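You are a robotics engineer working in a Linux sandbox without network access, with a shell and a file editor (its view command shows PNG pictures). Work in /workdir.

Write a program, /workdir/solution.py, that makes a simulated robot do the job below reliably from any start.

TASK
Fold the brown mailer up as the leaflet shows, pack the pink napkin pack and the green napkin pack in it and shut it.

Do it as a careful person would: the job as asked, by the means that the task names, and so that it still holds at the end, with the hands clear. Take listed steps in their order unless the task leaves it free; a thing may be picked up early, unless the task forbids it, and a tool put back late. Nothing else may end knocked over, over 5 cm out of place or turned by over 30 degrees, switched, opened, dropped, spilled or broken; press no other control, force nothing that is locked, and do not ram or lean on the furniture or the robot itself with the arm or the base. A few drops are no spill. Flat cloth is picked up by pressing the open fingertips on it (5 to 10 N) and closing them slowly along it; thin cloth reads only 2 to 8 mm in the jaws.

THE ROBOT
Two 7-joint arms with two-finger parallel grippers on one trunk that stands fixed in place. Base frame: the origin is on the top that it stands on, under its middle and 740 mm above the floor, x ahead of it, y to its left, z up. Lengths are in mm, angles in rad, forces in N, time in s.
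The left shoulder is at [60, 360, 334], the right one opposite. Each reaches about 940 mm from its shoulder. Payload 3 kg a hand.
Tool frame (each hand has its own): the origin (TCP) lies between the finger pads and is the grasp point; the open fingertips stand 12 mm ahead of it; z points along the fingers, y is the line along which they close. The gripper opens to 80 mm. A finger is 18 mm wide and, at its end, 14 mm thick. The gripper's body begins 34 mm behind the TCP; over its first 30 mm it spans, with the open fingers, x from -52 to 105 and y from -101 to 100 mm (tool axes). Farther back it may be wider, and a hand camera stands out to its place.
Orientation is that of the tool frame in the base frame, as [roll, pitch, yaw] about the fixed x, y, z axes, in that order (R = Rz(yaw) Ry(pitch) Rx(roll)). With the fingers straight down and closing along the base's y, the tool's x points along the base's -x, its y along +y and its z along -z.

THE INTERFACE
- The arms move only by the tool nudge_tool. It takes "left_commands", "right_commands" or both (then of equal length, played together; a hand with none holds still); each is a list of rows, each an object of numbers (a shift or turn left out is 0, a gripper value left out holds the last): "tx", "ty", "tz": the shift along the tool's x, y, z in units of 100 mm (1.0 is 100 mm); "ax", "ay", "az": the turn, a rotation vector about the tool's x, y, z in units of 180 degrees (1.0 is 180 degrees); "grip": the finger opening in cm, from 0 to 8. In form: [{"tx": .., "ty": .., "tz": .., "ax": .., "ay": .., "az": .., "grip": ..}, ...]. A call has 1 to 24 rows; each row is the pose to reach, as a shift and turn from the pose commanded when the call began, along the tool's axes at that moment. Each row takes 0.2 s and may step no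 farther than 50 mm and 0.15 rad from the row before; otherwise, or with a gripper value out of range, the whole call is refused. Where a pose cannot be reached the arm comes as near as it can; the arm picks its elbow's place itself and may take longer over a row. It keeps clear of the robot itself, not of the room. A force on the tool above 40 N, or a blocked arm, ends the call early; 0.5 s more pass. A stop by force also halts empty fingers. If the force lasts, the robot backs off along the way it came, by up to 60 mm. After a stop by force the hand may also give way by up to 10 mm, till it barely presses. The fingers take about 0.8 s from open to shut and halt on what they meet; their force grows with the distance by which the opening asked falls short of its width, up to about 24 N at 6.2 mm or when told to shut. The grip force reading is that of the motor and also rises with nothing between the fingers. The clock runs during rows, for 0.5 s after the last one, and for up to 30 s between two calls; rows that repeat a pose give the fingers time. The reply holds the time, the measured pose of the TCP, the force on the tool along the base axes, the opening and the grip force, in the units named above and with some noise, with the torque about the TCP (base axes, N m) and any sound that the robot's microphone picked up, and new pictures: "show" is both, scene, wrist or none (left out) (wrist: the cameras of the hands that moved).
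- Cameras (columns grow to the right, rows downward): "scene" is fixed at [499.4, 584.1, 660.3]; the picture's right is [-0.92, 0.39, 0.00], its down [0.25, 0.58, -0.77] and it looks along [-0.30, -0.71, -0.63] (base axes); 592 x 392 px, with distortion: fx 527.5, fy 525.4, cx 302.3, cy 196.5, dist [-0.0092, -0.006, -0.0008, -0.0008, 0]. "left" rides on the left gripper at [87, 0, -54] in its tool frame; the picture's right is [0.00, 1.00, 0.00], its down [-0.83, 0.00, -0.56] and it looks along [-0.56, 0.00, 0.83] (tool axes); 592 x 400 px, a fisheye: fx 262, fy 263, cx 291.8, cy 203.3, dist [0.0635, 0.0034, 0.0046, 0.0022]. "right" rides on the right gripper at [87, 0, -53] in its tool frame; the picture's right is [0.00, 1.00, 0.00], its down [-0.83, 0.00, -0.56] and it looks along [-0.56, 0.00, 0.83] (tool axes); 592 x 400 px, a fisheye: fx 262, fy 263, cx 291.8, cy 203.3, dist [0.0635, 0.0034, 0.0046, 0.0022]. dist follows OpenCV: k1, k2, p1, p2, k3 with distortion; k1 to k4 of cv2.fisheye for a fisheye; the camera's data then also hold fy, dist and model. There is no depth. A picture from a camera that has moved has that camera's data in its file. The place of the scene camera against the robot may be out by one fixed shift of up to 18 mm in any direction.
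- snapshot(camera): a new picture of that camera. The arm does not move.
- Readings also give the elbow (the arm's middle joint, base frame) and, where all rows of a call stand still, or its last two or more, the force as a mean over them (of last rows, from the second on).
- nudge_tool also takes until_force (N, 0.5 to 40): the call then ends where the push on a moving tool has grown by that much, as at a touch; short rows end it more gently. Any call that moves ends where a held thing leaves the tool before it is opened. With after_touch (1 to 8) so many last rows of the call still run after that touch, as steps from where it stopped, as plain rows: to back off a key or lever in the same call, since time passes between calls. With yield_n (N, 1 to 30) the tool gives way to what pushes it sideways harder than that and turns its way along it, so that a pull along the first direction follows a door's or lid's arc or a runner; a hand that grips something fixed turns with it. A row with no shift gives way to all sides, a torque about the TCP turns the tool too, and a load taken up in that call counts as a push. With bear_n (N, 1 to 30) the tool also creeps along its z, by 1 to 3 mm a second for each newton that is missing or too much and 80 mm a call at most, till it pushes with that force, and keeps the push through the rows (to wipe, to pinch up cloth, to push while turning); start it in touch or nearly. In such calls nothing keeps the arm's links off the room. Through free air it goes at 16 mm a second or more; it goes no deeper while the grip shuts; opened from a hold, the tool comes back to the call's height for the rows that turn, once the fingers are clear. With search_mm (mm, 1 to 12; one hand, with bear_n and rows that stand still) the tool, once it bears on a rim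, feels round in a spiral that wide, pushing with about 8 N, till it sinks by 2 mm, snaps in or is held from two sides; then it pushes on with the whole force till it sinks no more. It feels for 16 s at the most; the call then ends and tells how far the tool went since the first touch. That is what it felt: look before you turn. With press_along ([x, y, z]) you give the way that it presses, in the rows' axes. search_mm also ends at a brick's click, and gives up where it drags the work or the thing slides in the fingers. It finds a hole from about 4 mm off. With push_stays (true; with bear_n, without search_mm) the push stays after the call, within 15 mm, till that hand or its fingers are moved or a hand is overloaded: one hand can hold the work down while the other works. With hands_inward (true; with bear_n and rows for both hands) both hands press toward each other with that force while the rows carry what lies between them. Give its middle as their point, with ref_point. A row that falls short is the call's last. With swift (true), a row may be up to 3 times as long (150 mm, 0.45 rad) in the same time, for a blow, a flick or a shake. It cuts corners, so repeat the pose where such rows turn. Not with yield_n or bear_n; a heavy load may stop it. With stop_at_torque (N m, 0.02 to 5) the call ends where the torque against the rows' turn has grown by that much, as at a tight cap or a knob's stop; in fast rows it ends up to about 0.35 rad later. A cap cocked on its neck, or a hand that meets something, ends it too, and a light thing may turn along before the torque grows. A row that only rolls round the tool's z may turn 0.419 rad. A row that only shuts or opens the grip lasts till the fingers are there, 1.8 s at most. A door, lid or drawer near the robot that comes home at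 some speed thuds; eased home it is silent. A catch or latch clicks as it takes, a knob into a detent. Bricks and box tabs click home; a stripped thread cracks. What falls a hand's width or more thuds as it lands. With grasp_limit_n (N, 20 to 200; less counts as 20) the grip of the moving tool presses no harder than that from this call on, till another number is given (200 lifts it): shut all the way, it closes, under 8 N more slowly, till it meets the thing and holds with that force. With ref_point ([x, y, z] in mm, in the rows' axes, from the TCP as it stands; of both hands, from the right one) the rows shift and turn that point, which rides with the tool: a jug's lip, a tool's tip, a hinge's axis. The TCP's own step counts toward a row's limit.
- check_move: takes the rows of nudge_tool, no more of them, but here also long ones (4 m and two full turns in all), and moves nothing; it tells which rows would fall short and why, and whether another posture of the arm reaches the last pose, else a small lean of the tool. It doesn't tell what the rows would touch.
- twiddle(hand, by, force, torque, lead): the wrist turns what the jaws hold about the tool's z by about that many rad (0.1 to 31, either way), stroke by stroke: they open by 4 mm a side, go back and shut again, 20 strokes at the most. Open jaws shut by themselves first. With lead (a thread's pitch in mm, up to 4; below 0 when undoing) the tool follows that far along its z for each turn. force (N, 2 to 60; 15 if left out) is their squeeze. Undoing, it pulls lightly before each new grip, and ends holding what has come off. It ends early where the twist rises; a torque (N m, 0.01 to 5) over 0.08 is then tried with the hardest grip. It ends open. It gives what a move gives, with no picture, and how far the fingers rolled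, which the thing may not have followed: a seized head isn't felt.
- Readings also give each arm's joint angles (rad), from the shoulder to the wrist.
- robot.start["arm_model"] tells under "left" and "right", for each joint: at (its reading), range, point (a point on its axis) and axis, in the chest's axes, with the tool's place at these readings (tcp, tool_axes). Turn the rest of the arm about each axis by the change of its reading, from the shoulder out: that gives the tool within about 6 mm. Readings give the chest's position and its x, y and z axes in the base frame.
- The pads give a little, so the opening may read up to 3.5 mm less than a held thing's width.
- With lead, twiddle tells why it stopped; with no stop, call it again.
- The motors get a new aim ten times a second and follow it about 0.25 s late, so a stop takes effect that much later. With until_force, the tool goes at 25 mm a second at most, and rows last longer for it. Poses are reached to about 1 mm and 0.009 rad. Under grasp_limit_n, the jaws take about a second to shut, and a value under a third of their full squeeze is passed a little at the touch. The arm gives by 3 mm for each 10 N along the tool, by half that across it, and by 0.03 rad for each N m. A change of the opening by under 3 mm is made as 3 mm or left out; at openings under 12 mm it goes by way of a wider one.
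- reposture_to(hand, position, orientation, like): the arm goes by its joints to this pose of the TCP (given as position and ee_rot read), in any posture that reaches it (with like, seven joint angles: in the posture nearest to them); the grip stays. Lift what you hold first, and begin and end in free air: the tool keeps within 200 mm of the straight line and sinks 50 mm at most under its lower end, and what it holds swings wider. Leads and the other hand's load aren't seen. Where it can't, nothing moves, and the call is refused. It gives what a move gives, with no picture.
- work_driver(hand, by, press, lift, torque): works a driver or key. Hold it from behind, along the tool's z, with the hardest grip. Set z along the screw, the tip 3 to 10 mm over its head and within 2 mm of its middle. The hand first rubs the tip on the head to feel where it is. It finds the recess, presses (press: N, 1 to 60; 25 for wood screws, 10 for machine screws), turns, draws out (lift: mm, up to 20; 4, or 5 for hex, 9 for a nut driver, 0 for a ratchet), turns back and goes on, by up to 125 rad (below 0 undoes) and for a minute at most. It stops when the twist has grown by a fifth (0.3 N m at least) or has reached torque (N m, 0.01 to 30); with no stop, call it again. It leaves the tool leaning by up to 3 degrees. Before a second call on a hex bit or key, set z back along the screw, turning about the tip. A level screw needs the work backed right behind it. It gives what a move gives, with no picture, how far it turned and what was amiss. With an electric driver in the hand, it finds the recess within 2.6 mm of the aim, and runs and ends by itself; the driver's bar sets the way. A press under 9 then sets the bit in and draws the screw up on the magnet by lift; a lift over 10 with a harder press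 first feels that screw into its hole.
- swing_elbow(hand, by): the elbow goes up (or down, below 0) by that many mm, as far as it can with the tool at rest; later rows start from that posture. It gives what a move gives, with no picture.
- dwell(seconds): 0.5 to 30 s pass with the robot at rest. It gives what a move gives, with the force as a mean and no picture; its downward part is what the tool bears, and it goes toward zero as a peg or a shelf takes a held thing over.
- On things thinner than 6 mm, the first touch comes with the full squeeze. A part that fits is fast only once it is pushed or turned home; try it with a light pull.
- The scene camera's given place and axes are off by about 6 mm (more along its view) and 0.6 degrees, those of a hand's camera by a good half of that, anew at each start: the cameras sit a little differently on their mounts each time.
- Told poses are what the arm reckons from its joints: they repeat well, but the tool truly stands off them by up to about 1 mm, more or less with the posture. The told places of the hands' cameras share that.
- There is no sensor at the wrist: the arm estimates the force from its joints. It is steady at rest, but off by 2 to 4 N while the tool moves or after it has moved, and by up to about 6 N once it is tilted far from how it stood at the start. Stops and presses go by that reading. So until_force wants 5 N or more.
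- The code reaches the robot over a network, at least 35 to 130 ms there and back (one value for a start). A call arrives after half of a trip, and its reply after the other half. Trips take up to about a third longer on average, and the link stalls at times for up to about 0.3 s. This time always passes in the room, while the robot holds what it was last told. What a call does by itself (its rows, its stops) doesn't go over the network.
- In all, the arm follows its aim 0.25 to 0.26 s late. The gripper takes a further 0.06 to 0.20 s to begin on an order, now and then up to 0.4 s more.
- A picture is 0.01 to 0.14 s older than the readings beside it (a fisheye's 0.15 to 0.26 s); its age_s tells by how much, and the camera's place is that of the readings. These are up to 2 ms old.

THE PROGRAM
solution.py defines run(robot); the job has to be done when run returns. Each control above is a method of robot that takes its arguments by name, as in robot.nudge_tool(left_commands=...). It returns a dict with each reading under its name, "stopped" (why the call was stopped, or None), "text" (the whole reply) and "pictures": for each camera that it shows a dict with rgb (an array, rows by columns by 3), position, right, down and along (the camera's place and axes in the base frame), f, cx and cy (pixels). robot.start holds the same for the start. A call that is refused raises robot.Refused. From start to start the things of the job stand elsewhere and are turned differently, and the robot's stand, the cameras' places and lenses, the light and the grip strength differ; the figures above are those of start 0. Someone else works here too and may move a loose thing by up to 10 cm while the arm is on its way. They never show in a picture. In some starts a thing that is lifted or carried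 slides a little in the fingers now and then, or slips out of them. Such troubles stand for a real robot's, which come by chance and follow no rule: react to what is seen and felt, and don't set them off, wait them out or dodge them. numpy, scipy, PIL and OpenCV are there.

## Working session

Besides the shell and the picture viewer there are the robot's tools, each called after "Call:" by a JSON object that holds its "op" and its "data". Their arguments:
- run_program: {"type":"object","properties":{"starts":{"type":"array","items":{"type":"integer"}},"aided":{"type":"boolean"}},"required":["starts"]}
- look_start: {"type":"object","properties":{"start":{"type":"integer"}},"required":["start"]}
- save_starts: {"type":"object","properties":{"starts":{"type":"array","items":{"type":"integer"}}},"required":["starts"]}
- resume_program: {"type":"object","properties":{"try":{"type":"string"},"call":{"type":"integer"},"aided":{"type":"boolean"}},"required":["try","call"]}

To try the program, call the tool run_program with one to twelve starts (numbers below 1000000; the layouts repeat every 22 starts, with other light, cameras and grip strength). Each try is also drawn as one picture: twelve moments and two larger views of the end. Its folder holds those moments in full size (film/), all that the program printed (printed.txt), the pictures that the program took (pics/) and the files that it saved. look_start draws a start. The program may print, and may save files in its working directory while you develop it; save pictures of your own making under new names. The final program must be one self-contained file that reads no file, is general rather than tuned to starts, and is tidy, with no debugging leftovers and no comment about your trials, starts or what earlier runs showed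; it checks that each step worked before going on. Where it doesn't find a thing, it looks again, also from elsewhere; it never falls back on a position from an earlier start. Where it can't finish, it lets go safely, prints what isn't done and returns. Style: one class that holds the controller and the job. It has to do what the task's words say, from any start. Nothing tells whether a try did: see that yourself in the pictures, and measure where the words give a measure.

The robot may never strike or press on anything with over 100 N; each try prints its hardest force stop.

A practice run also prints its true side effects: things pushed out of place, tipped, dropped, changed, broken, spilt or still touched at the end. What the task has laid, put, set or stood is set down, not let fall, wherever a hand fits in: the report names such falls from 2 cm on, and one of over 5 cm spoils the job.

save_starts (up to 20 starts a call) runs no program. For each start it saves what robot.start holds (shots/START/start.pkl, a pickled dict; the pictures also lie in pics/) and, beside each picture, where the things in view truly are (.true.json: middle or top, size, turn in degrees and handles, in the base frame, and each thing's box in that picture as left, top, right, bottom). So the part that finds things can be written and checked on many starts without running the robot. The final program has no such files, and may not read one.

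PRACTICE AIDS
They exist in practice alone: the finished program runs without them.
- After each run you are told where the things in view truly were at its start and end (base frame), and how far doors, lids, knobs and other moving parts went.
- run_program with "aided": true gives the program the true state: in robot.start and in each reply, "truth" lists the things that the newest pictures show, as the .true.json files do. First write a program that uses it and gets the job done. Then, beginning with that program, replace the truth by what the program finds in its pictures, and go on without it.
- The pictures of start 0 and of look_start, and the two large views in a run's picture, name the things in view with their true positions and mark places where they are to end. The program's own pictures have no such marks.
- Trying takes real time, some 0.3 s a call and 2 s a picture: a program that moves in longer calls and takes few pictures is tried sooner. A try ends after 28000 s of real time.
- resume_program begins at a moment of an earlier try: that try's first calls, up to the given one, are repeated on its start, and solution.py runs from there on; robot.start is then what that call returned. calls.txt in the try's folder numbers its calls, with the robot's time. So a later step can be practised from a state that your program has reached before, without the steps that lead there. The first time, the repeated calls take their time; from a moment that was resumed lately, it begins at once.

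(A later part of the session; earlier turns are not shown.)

View /workdir/v/a.png

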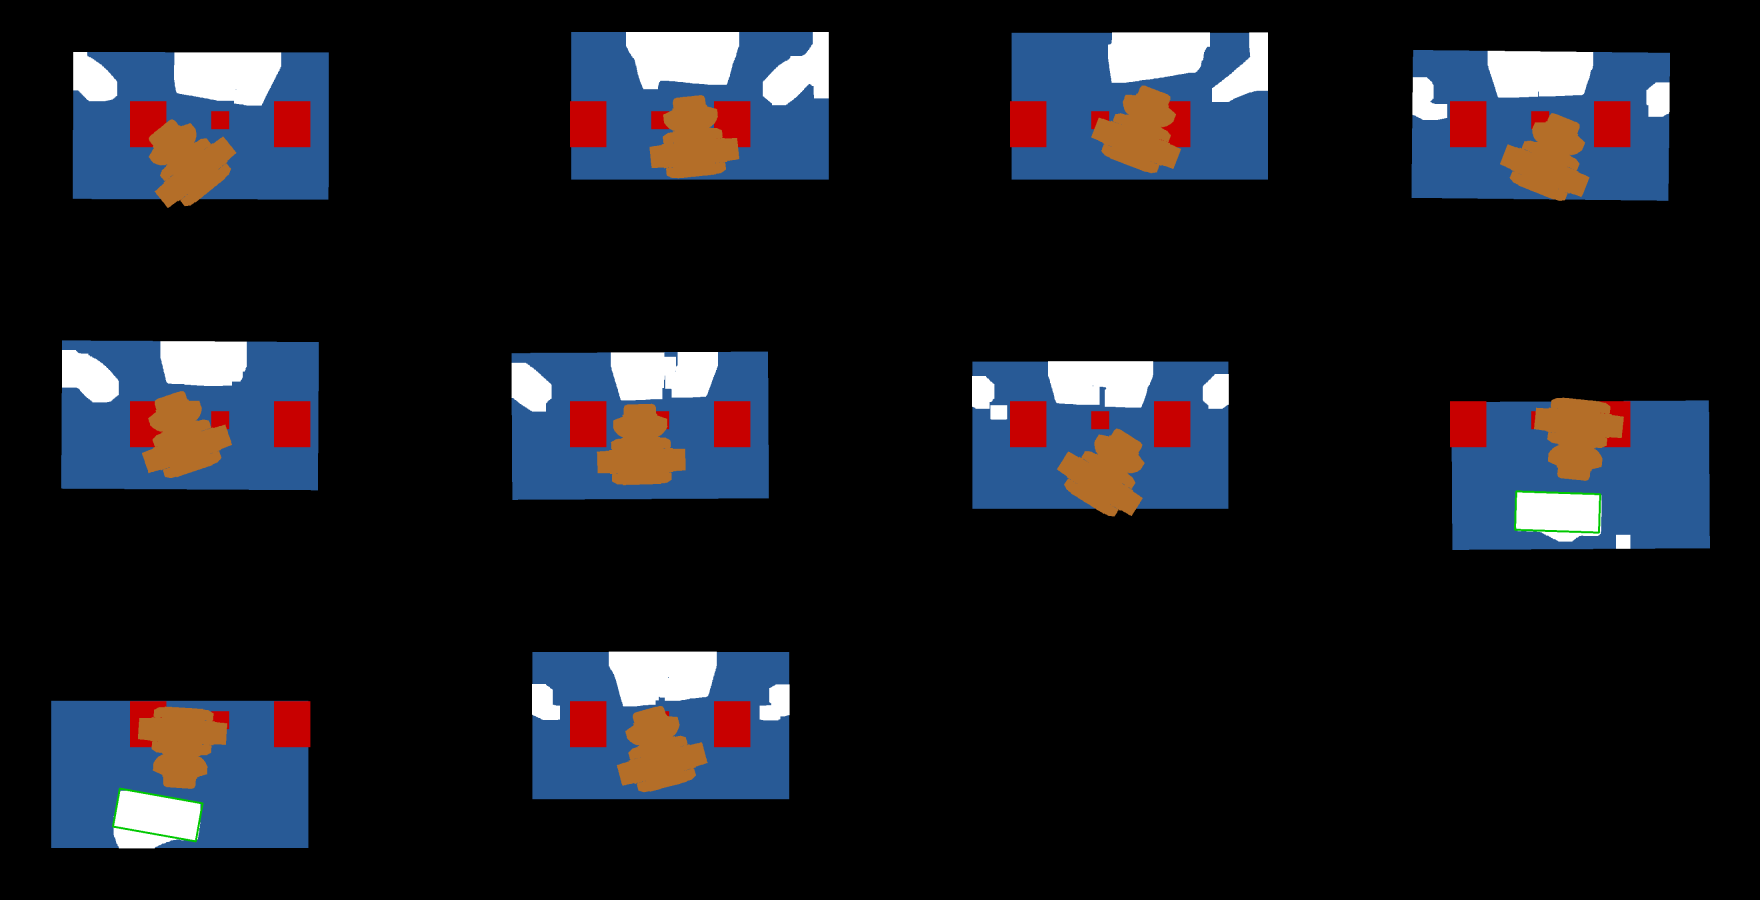

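```bash
cd /workdir; ls; ls dev dev/parts; wc -l dev/parts/* dev/dbg.py dev/mock.py; cat dev/mk.sh
```

```text
dev
pics
runs
shots
solution.py
start0
v
dev:
cam.py
ck
dbg.py
e1.py
e10.py
e11.py
e12.py
e13.py
e14.py
e15.py
e16.py
e2.py
e3.py
e4.py
e5.py
e6.py
e7.py
e8.py
e9.py
geo.py
kin.py
lib0.py
lock.py
log.pkl
mk.sh
mock.py
mont.py
old
parts
pl.py
rd.py
t1.py
t2.py
t3.py
t4.py
t5.py
t6.py
vt.py
x1.py
x2.py
x3.py
x4.py
x5.py
x6.py
x7.py

dev/parts:
1_head.py
2_arm.py
3_move.py
4_see.py
5_strokes.py
6_job.py
   220 dev/parts/1_head.py
   265 dev/parts/2_arm.py
   134 dev/parts/3_move.py
   307 dev/parts/4_see.py
   176 dev/parts/5_strokes.py
   445 dev/parts/6_job.py
    75 dev/dbg.py
   275 dev/mock.py
  1897 total
#!/bin/bash
cd /workdir/dev; cat parts/*.py dbg.py $1 > ../solution.py
python3 - $2 $3 >> ../solution.py <<'P'
import sys,pickle,glob,base64,zlib
st=None
if len(sys.argv)>2:
    L=pickle.load(open(glob.glob('/workdir/runs/%s_*/state.pkl'%sys.argv[1])[0],'rb')); st=[r['state'] for r in L if r['state']['n']==int(sys.argv[2])][-1]
print('STATE=%r'%(st and base64.b64encode(zlib.compress(pickle.dumps(st)))))
P
```

```bash
cd /workdir/dev; cat parts/1_head.py
```

```text
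"""Fold a roll-end mailer, pack two napkin packs in it and shut it, with two arms.

Lengths are in mm, joint angles in rad and all other angles in degrees. Poses are 4 x 4
matrices. The mailer's frame lies under the middle of its base, y towards the lid, z up.
A stroke is a list of legs, and a leg is a list of (tool pose, finger opening).
"""
import itertools

import cv2
import numpy as np
from scipy.ndimage import map_coordinates
from scipy.optimize import least_squares
from scipy.sparse.csgraph import dijkstra
from scipy.spatial.transform import Rotation

HANDS = ("left", "right")
OTHER = {"left": "right", "right": "left"}
SIDES = {"left": -1, "right": 1}
UP = np.array([0.0, 0.0, 1.0])
EYE = np.eye(4)
FLIP_X = np.diag([-1.0, 1, 1, 1])
FLIP_Y = np.diag([1.0, -1, 1, 1])


def unit(vector):
    vector = np.asarray(vector, float)
    return vector / np.linalg.norm(vector, axis=-1, keepdims=True)


def cos_sin(angle):
    return np.cos(np.radians(angle)), np.sin(np.radians(angle))


def pose(point=(0, 0, 0), turn=(0, 0, 0)):
    """The pose with this origin and rotation vector."""
    result = np.eye(4)
    result[:3, :3] = cv2.Rodrigues(np.radians(np.array(turn, float)))[0]
    result[:3, 3] = point
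    return result


def about(point, turn):
    """A turn about an axis through a point."""
    return pose(point, turn) @ pose(np.negative(point))


def lying(place):
    """Poses on the table for places (..., 3) given as x, y and yaw."""
    place = np.asarray(place, float)
    cos, sin = cos_sin(place[..., 2])
    result = np.tile(EYE, place.shape[:-1] + (1, 1))
    result[..., 0, 0] = result[..., 1, 1] = cos
    result[..., 1, 0], result[..., 0, 1] = sin, -sin
    result[..., :2, 3] = place[..., :2]
    return result


def carry(frame, points):
    """Points (n, 3) of one or more frames, in the frames' parent."""
    return points @ frame[..., :3, :3].swapaxes(-1, -2) + frame[..., None, :3, 3]


def grid(*axes):
    return np.array(list(itertools.product(*axes)), float)


def wrap(angle):
    return (angle + 180) % 360 - 180


def tool(tip, along, camera):
    """The tool pose with the middle of the fingertips at tip."""
    along = unit(along)
    camera = unit(camera - along * (along @ camera))
    result = np.eye(4)
    result[:3] = np.column_stack([camera, np.cross(along, camera), along, tip - 12 * along])
    return result


def jaws(point, lean, toward, camera, across=0):
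    """A hand that closes along toward and leans that way; point lies across from its tips' middle."""
    toward = np.array([*toward, 0.0])
    cos, sin = cos_sin(lean)
    tip = np.asarray(point) - across * (cos * toward - sin * UP)
    return tool(tip, -sin * toward - cos * UP, camera * np.cross(toward, UP))


def tipped(point, lean, toward):
    """A hand that has its camera on the side toward and leans that way."""
    toward = np.array([*toward, 0.0])
    cos, sin = cos_sin(lean)
    return tool(np.asarray(point, float), -sin * toward - cos * UP, toward)


def shifted(leg, x=0, y=0, z=0, gap=None):
    """A leg of one pose: the last pose of leg, shifted."""
    return [(pose((x, y, z)) @ leg[-1][0], leg[-1][1] if gap is None else gap)]


def mirrored(stroke, side):
    """A stroke written for the mailer's right side, on the given side."""
    return [[(FLIP_X @ aim @ FLIP_Y if side < 0 else aim, gap) for aim, gap in leg] for leg in stroke]


def distance(first, second):
    """The shift and the turn between two poses."""
    cos = (np.trace(first[:3, :3].T @ second[:3, :3]) - 1) / 2
    return np.linalg.norm(second[:3, 3] - first[:3, 3]), np.degrees(np.arccos(np.clip(cos, -1, 1)))


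def between(first, second, step, turn):
    """Evenly spaced poses after first, up to second."""
    count = int(max(1, np.ceil(np.max(np.divide(distance(first, second), (step, turn))))))
    swing = Rotation.from_matrix(first[:3, :3].T @ second[:3, :3]).as_rotvec(degrees=True)
    shift = second[:3, 3] - first[:3, 3]
    return [pose(shift * share) @ first @ pose(turn=swing * share)
            for share in np.arange(1, count + 1) / count]


# The right arm (the left one is its mirror image): joints, and balls that stand for its links.
SHOULDER = np.array([60.0, -360.0, 0.0])
LOWEST = np.array([-2.862, -1.728, -2.862, 0.105, -2.862, -0.576, -3.648])
HIGHEST = np.array([2.862, 1.728, 2.862, 3.037, 2.862, 3.124, 2.077])
JOINT_SIGN = np.array([1.0, 1, 1, -1, 1, -1, 1])
JOINT_ZERO = np.array([0, 0, 0, 0, 0, np.pi, np.pi / 4])
LINKS = [pose(turn=(twist, 0, 0)) @ pose((length, 0, offset)) for length, twist, offset in (
    (0, 0, 334), (0, -90, 0), (0, 90, 316), (82.5, 90, 0), (-82.5, -90, 384), (0, 90, 0), (88, 90, 0))]
FLANGE = pose((0, 0, 207.2), (0, 0, 135))
BALLS = np.array([  # link, x, y, z, radius
    (0, 0, 0, 30, 80), (0, 0, 0, 110, 62), (0, -90, 0, 20, 85),
    (1, 0, 0, -150, 57), (1, 0, -40, -75, 62), (1, 0, -75, 0, 66),
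    (2, 0, 0, 0, 60), (2, 0, 0, 75, 66), (2, 0, -75, 40, 62), (2, 0, -170, 0, 57),
    (3, 0, 0, -90, 57), (3, 41, 30, -45, 62), (3, 82, 60, 0, 64),
    (4, 0, 0, 60, 64), (4, -41, 55, 30, 62), (4, -82, 115, 0, 57),
    (5, 0, 10, -215, 57), (5, 0, 45, -165, 44), (5, 0, 76, -120, 35), (5, 0, 95, -70, 38),
    (5, 0, 70, 0, 54), (5, 0, 97, -5, 50),
    (6, 0, 0, 5, 57), (6, 44, 15, 0, 54), (6, 88, -15, 0, 50), (6, 88, 45, 0, 51),
    (7, 0, 0, 78, 49), (7, 55, 55, 84, 24),
    (8, 0, 0, -70, 38), (8, 0, 36, -70, 38), (8, 0, -36, -70, 38), (8, 0, 70, -58, 34),
    (8, 0, -70, -58, 34), (8, 0, 72, -80, 34), (8, 0, -72, -80, 34), (8, -40, 0, -70, 26),
    (8, 94, 0, -70, 21), (8, 62, 0, -84, 15), (8, 0, 0, -10, 24),
    (8, 0, 45, -8, 22), (8, 0, -45, -8, 22)], float)
BALL_LINK, BALL_RADIUS = BALLS[:, 0].astype(int), BALLS[:, 4]
BALL_CENTRE = np.column_stack([BALLS[:, 1:4], np.ones(len(BALLS))])
ROOT, OUTER, WRIST, HAND = BALL_LINK <= 2, BALL_LINK >= 3, BALL_LINK >= 5, BALL_LINK == 8
SWIVELS = (0, -0.35, 0.35, -0.7, 0.7, -1.1, 1.1)
HOME = tipped((170, -750, 330), 0, (-1, 0))
LENS = np.array([87.0, 0.0, -54.0])  # a hand's camera, in the tool's frame
AMPLE = 22  # a clearance that needs no bettering
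TALLEST = 270  # nothing on the table is taller
JUT = 20  # a fingertip gets under card that juts this far over the table's edge
INLAND = (0, 0, 55)  # the middle of the folded mailer keeps this far from the table's edge

# Obstacles are boxes: frame, lowest corner, highest corner.
POST = [(EYE, (-44, -44, 0), (44, 44, 80)), (EYE, (-100, -32, 75), (55, 32, 110)),
        (EYE, (-20, -20, 0), (20, 20, 1000))]
ARM_FEET = [(EYE, (-95, y - 90, 0), (135, y + 90, 300)) for y in (-360, 360)]

# The mailer's blank: for each panel its parent, a point and the axis of its crease, and its outline.
CARD = 3.0
PANELS = {
    "base": (None, None, None, [(-98.2, -59), (98.2, -59), (98.2, 59), (-98.2, 59)]),
    "front wall": ("base", (0, -59), (-1, 0), [(-94.8, -116.7), (94.8, -116.7), (94.8, -59), (-94.8, -59)]),
    "back wall": ("base", (0, 59), (1, 0), [(-94.8, 59), (94.8, 59), (94.8, 117.7), (-94.8, 117.7)]),
    "lid": ("back wall", (0, 117.7), (1, 0), [(-86, 117.7), (86, 117.7), (86, 232.3), (-86, 232.3)]),
    "tuck": ("lid", (0, 232.3), (1, 0), [(80.5, 232.3), (80.5, 264), (75, 278), (61, 283.3),
                                         (-61, 283.3), (-75, 278), (-80.5, 264), (-80.5, 232.3)])}
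EAR = [(94.8, 61.5), (145, 61.5), (148, 64.5), (148, 98), (124, 112), (94.8, 114)]
SIDE_PANELS = {
    "front ear": ("front wall", [(x, -y) for x, y in EAR]),
    "back ear": ("back wall", EAR),
    "outer wall": ("base", [(98.2, -59.3), (157.3, -59.3), (157.3, 59.3), (98.2, 59.3)]),
    "wall top": ("{} outer wall", [(157.3, -55), (164.2, -55), (164.2, 55), (157.3, 55)]),
    "inner wall": ("{} wall top", [(164.2, -55), (219.5, -52.5), (219.5, 52.5), (164.2, 55)]),
    "wing": ("lid", [(86, 121), (98, 125), (113, 136), (126, 152), (134.5, 168), (134.5, 206), (86, 224)])}
PANELS.update({
    f"{side} {name}": (parent.format(side), (sign * outline[0][0], 0), (0, -sign),
                       [(sign * x, y) for x, y in outline])
    for side, sign in SIDES.items() for name, (parent, outline) in SIDE_PANELS.items()})
LID, TUCK = 114.6, 51.7  # their lengths
SET = 0.595  # the share of its widest fold that a crease keeps
WING_SET = 83  # a wing folded less than this lands on the side wall
PACK = np.array([105.0, 52.0, 16.0])
COLOURS = ("pink", "green")

# The kinds of pixels, and their tints: log(red / green) and log(blue / green), less the table's.
UNSEEN, TABLE, FLOOR, WHITE, BROWN, PINK, GREEN = range(7)
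TINTS = np.array([(0, 0), (0.04, -0.175), (0.19, -0.23), (0.39, -0.5), (0.48, -0.13), (-0.12, -0.45)], np.float32)
ROOM = (TABLE, FLOOR)
FRINGE = 0.8  # a thing's colour spreads by so many pixels past its edge
GOOD_MATCH, FAIR_MATCH = 0.012, 0.06  # shares of a silhouette that a picture may belie
OVERVIEWS = ((70, -600), 180, -4, 450), ((260, -150), 180, 6, 480)  # target, bearing, tilt, distance
CELL = 2  # the map of the table's plane
MAP = np.stack(np.meshgrid(np.arange(-600, 900, CELL), np.arange(-1100, 1100, CELL), 0, indexing="ij"), -1)[:, :, 0]


class Setback(Exception):
    """A step did not go as it should."""


class MailerJob:
    """The controller and the job."""

    def __init__(self, robot):
        self.robot = robot
        self.reading = dict(robot.start)
        self.aim = {hand: self.measured(hand) for hand in HANDS}
        self.place = None
        self.angles = dict.fromkeys(PANELS, 0.0)
        self.packs = {}
        self.carried = None
        self.blank_rings = np.array([self.rings(outline, CARD) for *_, outline in PANELS.values()])
        self.table_tints = {}
        self.mounts = dict.fromkeys(HANDS, EYE)
        # Until it has been surveyed, the table counts as endless and as covered with tall things.
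        self.table = np.array([(1.0, 0.0, 9999.0)])
        self.clutter = np.full(MAP.shape[:2], -999.0)
        self.seen_angles = dict(self.angles)
        self.packed = {}
```

```bash
cd /workdir/dev; cat parts/2_arm.py parts/3_move.py
```

```text
    # ---------------------------------------------------------------- the arms' model

    @staticmethod
    def link_frames(joints):
        """The frames of the right arm's links and tool for postures (..., 7)."""
        angle = joints * JOINT_SIGN + JOINT_ZERO
        frames = np.empty(joints.shape[:-1] + (9, 4, 4))
        frames[..., 0, :, :] = pose(SHOULDER)
        for index, link in enumerate(LINKS):
            parent = frames[..., index, :, :]
            frame = (parent.reshape(-1, 4) @ link).reshape(parent.shape)
            cos, sin = np.cos(angle[..., index, None]), np.sin(angle[..., index, None])
            frames[..., index + 1, :, 0] = frame[..., 0] * cos + frame[..., 1] * sin
            frames[..., index + 1, :, 1] = frame[..., 1] * cos - frame[..., 0] * sin
            frames[..., index + 1, :, 2:] = frame[..., 2:]
        frames[..., 8, :, :] = frames[..., 7, :, :] @ FLANGE
        return frames

    @staticmethod
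    def as_right(hand, frame):
        return FLIP_Y @ frame @ FLIP_Y if hand == "left" else frame

    def follow(self, hand, joints, goal, rounds=3, free=np.ones(7)):
        """The postures that the arm takes on its way to goal, and by how much they miss it."""
        goal = self.as_right(hand, goal)
        for done in range(rounds + 1):
            frames = self.link_frames(joints)
            tcp = frames[..., 8, :, :]
            shift = goal[..., :3, 3] - tcp[..., :3, 3]
            if done == rounds:
                askew = np.abs(tcp[..., :3, :3] - goal[..., :3, :3]).max((-1, -2))
                return joints, np.linalg.norm(shift, axis=-1) + 100 * askew
            turn = np.cross(tcp[..., :3, :3], goal[..., :3, :3], axis=-2).sum(-1) / 2
            axes = frames[..., 1:8, :3, 2] * (JOINT_SIGN * free)[:, None]
            arms = tcp[..., None, :3, 3] - frames[..., 1:8, :3, 3]
            effect = np.concatenate([np.cross(axes, arms) / 1000, axes], -1)
            wanted = np.concatenate([shift / 1000, turn], -1)[..., None]
            step = (effect @ np.linalg.solve(effect.swapaxes(-1, -2) @ effect + 3e-5 * np.eye(6), wanted))[..., 0]
            joints = joints + step / np.maximum(1, 2 * np.abs(step).max(-1, keepdims=True))

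    def posture(self, hand, goal, swivel):
        """Elbow-up postures for goal, with the upper arm rolled by swivel."""
        own = self.as_right(hand, goal)
        wrist = own[..., :3, 3] - 207 * own[..., :3, 2] - SHOULDER
        reach = np.hypot(wrist[..., 0], wrist[..., 1])
        joints = np.zeros(np.broadcast(reach, swivel).shape + (7,))
        joints[..., 1] = np.clip((reach - 480) / 350, -0.7, 1.2)
        joints[..., 0] = np.arctan2(wrist[..., 1], wrist[..., 0]) - 0.9 * np.asarray(swivel)
        joints[..., 2] = swivel
        joints[..., 3] = np.clip(3.7 - reach / 340, 0.8, 2.8)
        joints[..., 5] = np.pi - joints[..., 1] - joints[..., 3]
        axes = self.link_frames(joints)[..., 8, :3, :3].swapaxes(-1, -2) @ own[..., :3, :3]
        joints[..., 6] = np.arctan2(axes[..., 1, 0] - axes[..., 0, 1], axes[..., 0, 0] + axes[..., 1, 1])
        return self.unwound(self.follow(hand, joints, goal, 9, np.arange(7) != 2)[0])

    @staticmethod
    def unwound(joints):
        middle = (LOWEST[6] + HIGHEST[6]) / 2
        joints[..., 6] = middle + np.radians(wrap(np.degrees(joints[..., 6] - middle)))
        return joints

    def joints(self, hand):
        return np.array(self.reading[f"{hand}_joint angles"], float)

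    def balls(self, hand, joints):
        frames = self.link_frames(joints)[..., BALL_LINK, :3, :]
        return np.einsum("...kij,kj->...ki", frames, BALL_CENTRE) * (1, SIDES[hand], 1)

    @staticmethod
    def ball_gaps(first, second, first_radius=BALL_RADIUS, second_radius=BALL_RADIUS):
        squares = ((first ** 2).sum(-1)[..., None] + (second ** 2).sum(-1)[..., None, :]
                   - 2 * first @ second.swapaxes(-1, -2))
        return np.sqrt(np.maximum(squares, 0)) - first_radius[:, None] - second_radius

    @staticmethod
    def box_gap(points, radius, boxes):
        """The least distance of balls (..., n, 3) from the boxes; below 0 inside."""
        least = np.full(points.shape[:-2], 999.0)
        for frame, low, high in boxes:
            local = (points - frame[..., None, :3, 3]) @ frame[..., :3, :3]
            out = np.maximum(np.subtract(low, local), local - high)
            gap = np.linalg.norm(np.maximum(out, 0), axis=-1) + np.minimum(out.max(-1), 0) - radius
            least = np.minimum(least, gap.min(-1, initial=999))
        return least

    def table_gap(self, balls, which):
        balls = balls[..., which, :]
        return (np.hypot(np.minimum(self.on_table(balls), 0), np.maximum(balls[..., 2], 0)) - BALL_RADIUS[which]).min(-1)

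    def clutter_gap(self, points, radius):
        """The least distance of balls (..., n, 3) from what else stands on the table."""
        cell = np.clip((points[..., :2] - MAP[0, 0, :2]) / CELL, 0, np.subtract(MAP.shape[:2], 1)).astype(int)
        beside, above = self.clutter[cell[..., 0], cell[..., 1]], points[..., 2] - TALLEST
        inside = np.minimum(np.maximum(beside, above), 0)
        return (np.hypot(np.maximum(beside, 0), np.maximum(above, 0)) + inside - radius).min(-1)

    def clearance(self, joints, balls):
        """How far postures keep from their joints' ends, themselves, the table and the furniture."""
        arm = OUTER & ~HAND
        own = self.ball_gaps(balls[..., WRIST, :], balls[..., ROOT, :], BALL_RADIUS[WRIST], BALL_RADIUS[ROOT])
        return np.min([400 * np.minimum(joints - LOWEST, HIGHEST - joints).min(-1), own.min((-1, -2)),
                       self.table_gap(balls, arm),
                       self.box_gap(balls[..., OUTER, :], BALL_RADIUS[OUTER], POST),
                       self.clutter_gap(balls[..., OUTER, :], BALL_RADIUS[OUTER])], 0)

    def apart(self, first, second):
        """The distance between the arms; a stroke itself keeps the two hands apart."""
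        return (self.ball_gaps(first, second) + 60 * np.outer(HAND, HAND)).min((-1, -2))

    # ---------------------------------------------------------------- the mailer's model

    @staticmethod
    def panel_frames(angles):
        """For each panel, what takes it from the flat blank to its place in the mailer's frame."""
        frames = {None: EYE}
        for name, (parent, point, axis, _) in PANELS.items():
            fold = about((*point, CARD / 2), np.array([*axis, 0]) * angles[name]) if parent else EYE
            frames[name] = frames[parent] @ fold
        return frames

    def outlines(self, angles, step=30):
        """Points round each panel, in the mailer's frame."""
        frames, points = self.panel_frames(angles), {}
        for name, (*_, outline) in PANELS.items():
            corners = np.array([(x, y, CARD / 2) for x, y in outline])
            points[name] = carry(frames[name], np.vstack([
                np.linspace(start, end, int(np.linalg.norm(end - start) / step) + 1, endpoint=False)
                for start, end in zip(corners, np.roll(corners, -1, 0))]))
        return points

    def card_boxes(self, frame, shrink=0):
        """Boxes round the panels that stand up."""
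        return [(frame, points.min(0) + shrink, points.max(0) - shrink)
                for points in self.outlines(self.angles).values() if points[:, 2].max() > 20]

    def pack_boxes(self, but=None):
        return [(lying(place), PACK * (-0.5, -0.5, 0), PACK * (0.5, 0.5, 1))
                for colour, place in self.packs.items() if colour != but]

    def on_table(self, points):
        """How far points (..., 2 or 3) lie inside the table's edges."""
        return (self.table[:, 2] - points[..., :2] @ self.table[:, :2].T).min(-1)

    def room(self, places):
        """How much room the mailer has at these places, and how safely it lies on the table."""
        frames = lying(places)
        points = np.vstack(list(self.outlines(self.angles).values()))
        weight = carry(frames, points.mean(0)[None])[..., 0, :]
        standing = carry(frames, points[points[:, 2] > 8])
        return np.min([self.on_table(weight) - 10, self.on_table(frames[..., :3, 3]) - 10,
                       self.clutter_gap(carry(frames, points), 0),
                       self.box_gap(carry(frames, points), 0, self.pack_boxes()),
                       self.box_gap(standing, 0, POST + ARM_FEET)], 0)

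    # ---------------------------------------------------------------- planning

    @staticmethod
    def landmarks(stroke):
        """Enough poses along a stroke to plan it by."""
        kept = [stroke[0][0][0]]
        for leg in stroke:
            aims = [kept[-1]] + [aim for aim, _ in leg]
            for aim in [aim for pair in zip(aims, aims[1:]) for aim in between(*pair, 25, 7)]:
                if np.max(np.divide(distance(kept[-1], aim), (45, 13))) > 1:
                    kept.append(aim)
            if np.max(np.divide(distance(kept[-1], aims[-1]), (10, 3))) > 1:
                kept.append(aims[-1])
        return np.array(kept)

    def sweep(self, hand, paths, frames, joints=None):
        """Clearance, first posture and balls for tool paths (n, k, 4, 4), for each swivel."""
        if joints is None:
            joints = self.posture(hand, paths[:, None, 0], SWIVELS)
        first, swept, least = joints, [], 999
        arm = OUTER & ~HAND
        for index in range(paths.shape[1]):
            joints, miss = self.follow(hand, joints, paths[:, None, index])
            balls = self.balls(hand, joints)
            card = self.card_boxes_near(frames[:, None, min(index, frames.shape[1] - 1)])
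            least = np.minimum(least, np.min([
                self.clearance(joints, balls), np.where(miss > 3, -miss, 999),
                self.box_gap(balls[..., arm, :], BALL_RADIUS[arm], card) + 12], 0))
            swept.append(balls)
        return least, first, np.stack(swept, 2)

    def card_boxes_near(self, frame):
        key = tuple(self.angles.values())
        if getattr(self, "boxes_for", None) != key:
            self.boxes_for, self.boxes = key, self.card_boxes(EYE)
        return [(frame, low, high) for _, low, high in self.boxes]

    def options(self, hand, frames, ways):
        """Sweeps of all ways to make a stroke, as (clearance, way, first posture, balls)."""
        found = []
        for way in ways:
            least, first, swept = self.sweep(hand, frames[:, None] @ self.landmarks(way), frames[:, None])
            least = np.minimum(least, 1.5 * AMPLE) - 2 * np.abs(SWIVELS)
            found += [(least[:, index], way, first[:, index], swept[:, index]) for index in range(len(SWIVELS))]
        return found

    def plan(self, frames, task):
        """The clearance that a task leaves at each frame, and the best choices at the first one.

        A task is the working hand, the ways to make each of its strokes, the ways in which the
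        other hand may hold the mailer meanwhile (none: it rests), and the point of the mailer
        that has to lie so far inside the table's edge (below 0: outside), if any.
        """
        hand, strokes, holds, _ = task
        work = [self.options(hand, frames, ways) for ways in strokes]
        resting = self.balls(OTHER[hand], self.home_posture())
        holders = self.options(OTHER[hand], frames, holds) or [
            (np.full(len(frames), 999.0), None, [None], np.tile(resting, (len(frames), 1, 1, 1)))]
        best, chosen = np.full(len(frames), -999.0), None
        for least, hold, hold_posture, hold_balls in holders:
            least, choice = np.minimum(least, self.jut(frames, task)), [(hold, hold_posture[0])]
            for options in work:
                top, pick = np.full(len(frames), -999.0), None
                for own, way, posture, balls in options:
                    value = np.minimum(own, least)
                    live = value > np.maximum(top, best)
                    if live.any():
                        gap = self.apart(balls[live], hold_balls[live, -1:]).min(1)
                        value[live] = np.minimum(value[live], gap)
                        if live[0] and value[0] > top[0]:
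                            pick = (way, posture[0])
                        top[live] = np.maximum(top[live], value[live])
                least = np.minimum(least, top)
                choice.append(pick)
            if least[0] > best[0]:
                chosen = choice
            best = np.maximum(best, least)
        return best, chosen

    def jut(self, frames, task):
        """By how much a task's point lies farther inside the table's edge than it must, or outside."""
        if task[3] is None:
            return np.full(len(frames), 2.0 * AMPLE)
        x, y, inside = task[3]
        return np.minimum(np.sign(inside) * (self.on_table(carry(frames, np.array([(x, y, 0)])))[:, 0] - inside), 2 * AMPLE)

    def grasp_plan(self, hand, colour, leans):
        """The clearance, stroke and first posture of the best way, however odd, to take up a pack."""
        frame, mailer = lying(self.packs[colour]), lying(self.place)
        boxes = self.card_boxes(mailer)
        best = (-999, None, None)
        for lean, end in itertools.product(leans, (1, -1)):
            stroke = self.pick_stroke(end, lean)
            path = frame @ self.landmarks(stroke)
            seeds = np.tile(self.posture(hand, path[0], 0), (75, 1))
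            swing, seeds[:, 2], seeds[:, 4] = grid((-1.1, 0, 1.1), (-1.1, -0.5, 0, 0.5, 1.1), (-2.2, -1, 0, 1, 2.2)).T
            seeds[:, 0] += swing
            seeds[:, 3] = np.minimum(seeds[:, 3], 2.8)
            seeds = self.unwound(self.follow(hand, seeds, path[0], 20)[0])
            least, _, swept = self.sweep(hand, path[None], mailer[None, None], seeds[None])
            resting = self.balls(OTHER[hand], self.home_posture())
            least = np.min([least[0], self.apart(swept[0], resting).min(-1),
                            self.box_gap(swept[0][..., HAND, :], BALL_RADIUS[HAND], boxes).min(-1) + 10], 0)
            score = np.minimum(least, 1.5 * AMPLE) - np.abs(seeds[:, [2, 4]]) @ (2, 3) - abs(lean) / 3
            if least[score.argmax()] > 0 and score.max() > best[0]:
                best = (score.max(), stroke, seeds[score.argmax()])
        return best

    def home_posture(self):
        return self.posture("right", HOME, 0)

    # ---------------------------------------------------------------- moving

    def call(self, control, **arguments):
        reply = getattr(self.robot, control)(**arguments)
        self.reading.update(reply)
        return reply

    def measured(self, hand):
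        turn = Rotation.from_euler("xyz", self.reading[f"{hand}_ee_rot"]).as_rotvec(degrees=True)
        return pose(self.reading[f"{hand}_position"], turn)

    def opening(self, hand):
        return self.reading[f"{hand}_gripper_width"]

    def wait(self, seconds):
        self.call("dwell", seconds=seconds)

    def move(self, hand, leg, step=40, turn=8, frame=None, laden=False, **options):
        """Take the tool along a leg (of the mailer's frame, unless told), by such steps a row.

        Gives what was heard. Unless the hand is laden, card may come and go between its fingers.
        """
        frame = lying(self.place) if frame is None else frame
        rows = [(self.aim[hand], None)]
        for aim, gap in leg:
            rows += [(part, gap) for part in between(rows[-1][0], frame @ aim, step, turn)]
        rows, heard = rows[1:], ""
        while rows:
            batch = rows[:24]
            reply = self.call("nudge_tool", **{f"{hand}_commands": [self.row(hand, *row) for row in batch]}, **options)
            heard += str(reply.get("heard") or "")
            stop = reply["stopped"]
            if stop:
                self.aim[hand] = self.measured(hand)
                if laden or "left the tool" not in stop:
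                    raise Setback(f"the {hand} hand was {stop}")
                rows = rows[np.argmin([sum(distance(self.aim[hand], aim)) for aim, _ in batch]):]
                continue
            self.aim[hand], rows = batch[-1][0], rows[24:]
            give = 5 + 0.4 * np.linalg.norm(reply[f"{hand}_contact_force"])
            if distance(self.aim[hand], self.measured(hand))[0] > give:
                self.aim[hand] = self.measured(hand)
                raise Setback(f"the {hand} hand fell short of its aim")
        return heard

    def row(self, hand, aim, gap):
        change = np.linalg.inv(self.aim[hand]) @ aim
        turn = Rotation.from_matrix(change[:3, :3]).as_rotvec() / np.pi
        row = dict(zip(("tx", "ty", "tz", "ax", "ay", "az"), map(float, [*change[:3, 3] / 100, *turn])))
        return row if gap is None else {**row, "grip": float(gap) / 10}

    def grip(self, hand, gap, **options):
        return self.move(hand, [(self.aim[hand], gap)], frame=EYE, **options)

    def rise(self, hand, height):
        self.move(hand, shifted([(self.aim[hand], None)], z=height), step=25, frame=EYE)

    def route(self, hand, goal):
        """Postures that lead from the present one to goal, clear of everything."""
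        start = self.joints(hand)
        ends = self.as_right(hand, self.link_frames(np.array([start, goal]))[:, 8])
        lifts = np.array([pose(lift) for lift in ((0, 0, 80), (0, 0, 170), (80, 0, 170), (-60, 0, 170),
                                                  (0, 80, 170), (0, -80, 170))])
        lifted = np.vstack([self.follow(hand, np.tile(joints, (len(lifts), 1)), lifts @ end, 6)[0]
                            for joints, end in zip((start, goal), ends)])
        aloft = np.array([tipped((x, -SIDES[hand] * y, 360), 0, (-1, 0))
                          for x, y in grid((330, 480), (0, 250, 500))])
        high = np.vstack([self.posture(hand, aloft, 0), self.home_posture()])
        rolled = [np.append(joints[:6], roll) for joints in high for roll in (start[6], goal[6])]
        nodes = np.array([start, goal, *lifted, *rolled])
        boxes = self.pack_boxes(self.carried) + ([] if self.place is None else self.card_boxes(lying(self.place)))
        other = self.balls(OTHER[hand], self.joints(OTHER[hand]))

        def gaps(joints):
            balls = self.balls(hand, joints)
            return np.stack([self.clearance(joints, balls), self.ball_gaps(balls, other).min((-1, -2)),
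                             self.box_gap(balls[:, OUTER], BALL_RADIUS[OUTER] + 45 * bool(self.carried), boxes),
                             self.table_gap(balls, HAND) - 10], -1), balls[:, HAND].mean(1)

        def gaps_between(first, second):
            """The gaps along a way, and the gaps to be expected so near to its tight ends."""
            found, points = gaps(np.linspace(first, second, int(np.abs(second - first).max() * 24) + 3))
            away = np.linalg.norm(points[:, None] - end_points, axis=-1)
            return found, (end_gaps + 0.12 * away[..., None]).min(1)

        end_gaps, end_points = gaps(nodes[:2])
        length = np.abs(nodes[:, None] - nodes).max(-1) + 0.8
        known = {}
        for wanted, give in ((1.5 * AMPLE, 2), (AMPLE / 1.5, 6), (5, 12)):
            barred = np.zeros(length.shape, bool)
            while True:
                total, before = dijkstra(length * ~barred, indices=0, return_predecessors=True)
                if np.isinf(total[1]):
                    break
                way = [1]
                while way[0]:
                    way.insert(0, before[way[0]])
                for pair in zip(way, way[1:]):
                    if pair not in known:
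                        known[pair] = gaps_between(*nodes[list(pair)])
                    if (known[pair][0] < np.minimum(known[pair][1] - give, wanted)).any():
                        barred[pair] = True
                        break
                else:
                    return nodes[way[1:]]
        raise Setback(f"the {hand} arm finds no free way")

    def take_posture(self, hand, joints, like=None):
        aim = self.as_right(hand, self.link_frames(joints)[8])
        reply = self.call("reposture_to", hand=hand, position=aim[:3, 3].tolist(),
                          orientation=Rotation.from_matrix(aim[:3, :3]).as_euler("xyz").tolist(),
                          like=(joints if like is None else like).tolist())
        self.aim[hand] = self.measured(hand) if reply["stopped"] else aim
        if reply["stopped"]:
            raise Setback(f"the {hand} arm was stopped: {reply['stopped']}")

    def travel(self, hand, goal):
        """Go through free air to a posture."""
        if np.abs(goal - self.joints(hand)).max() < 0.03:
            return
        for joints in self.route(hand, goal):
            self.take_posture(hand, joints)
        error = self.joints(hand) - goal
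        if np.abs(error).max() > 0.06:
            self.take_posture(hand, goal, goal - error)

    def resting(self, hand):
        return np.abs(self.joints(hand) - self.home_posture()).max() < 0.25

    def rest(self, *hands):
        for hand in hands:
            if not self.resting(hand):
                self.travel(hand, self.home_posture())
```

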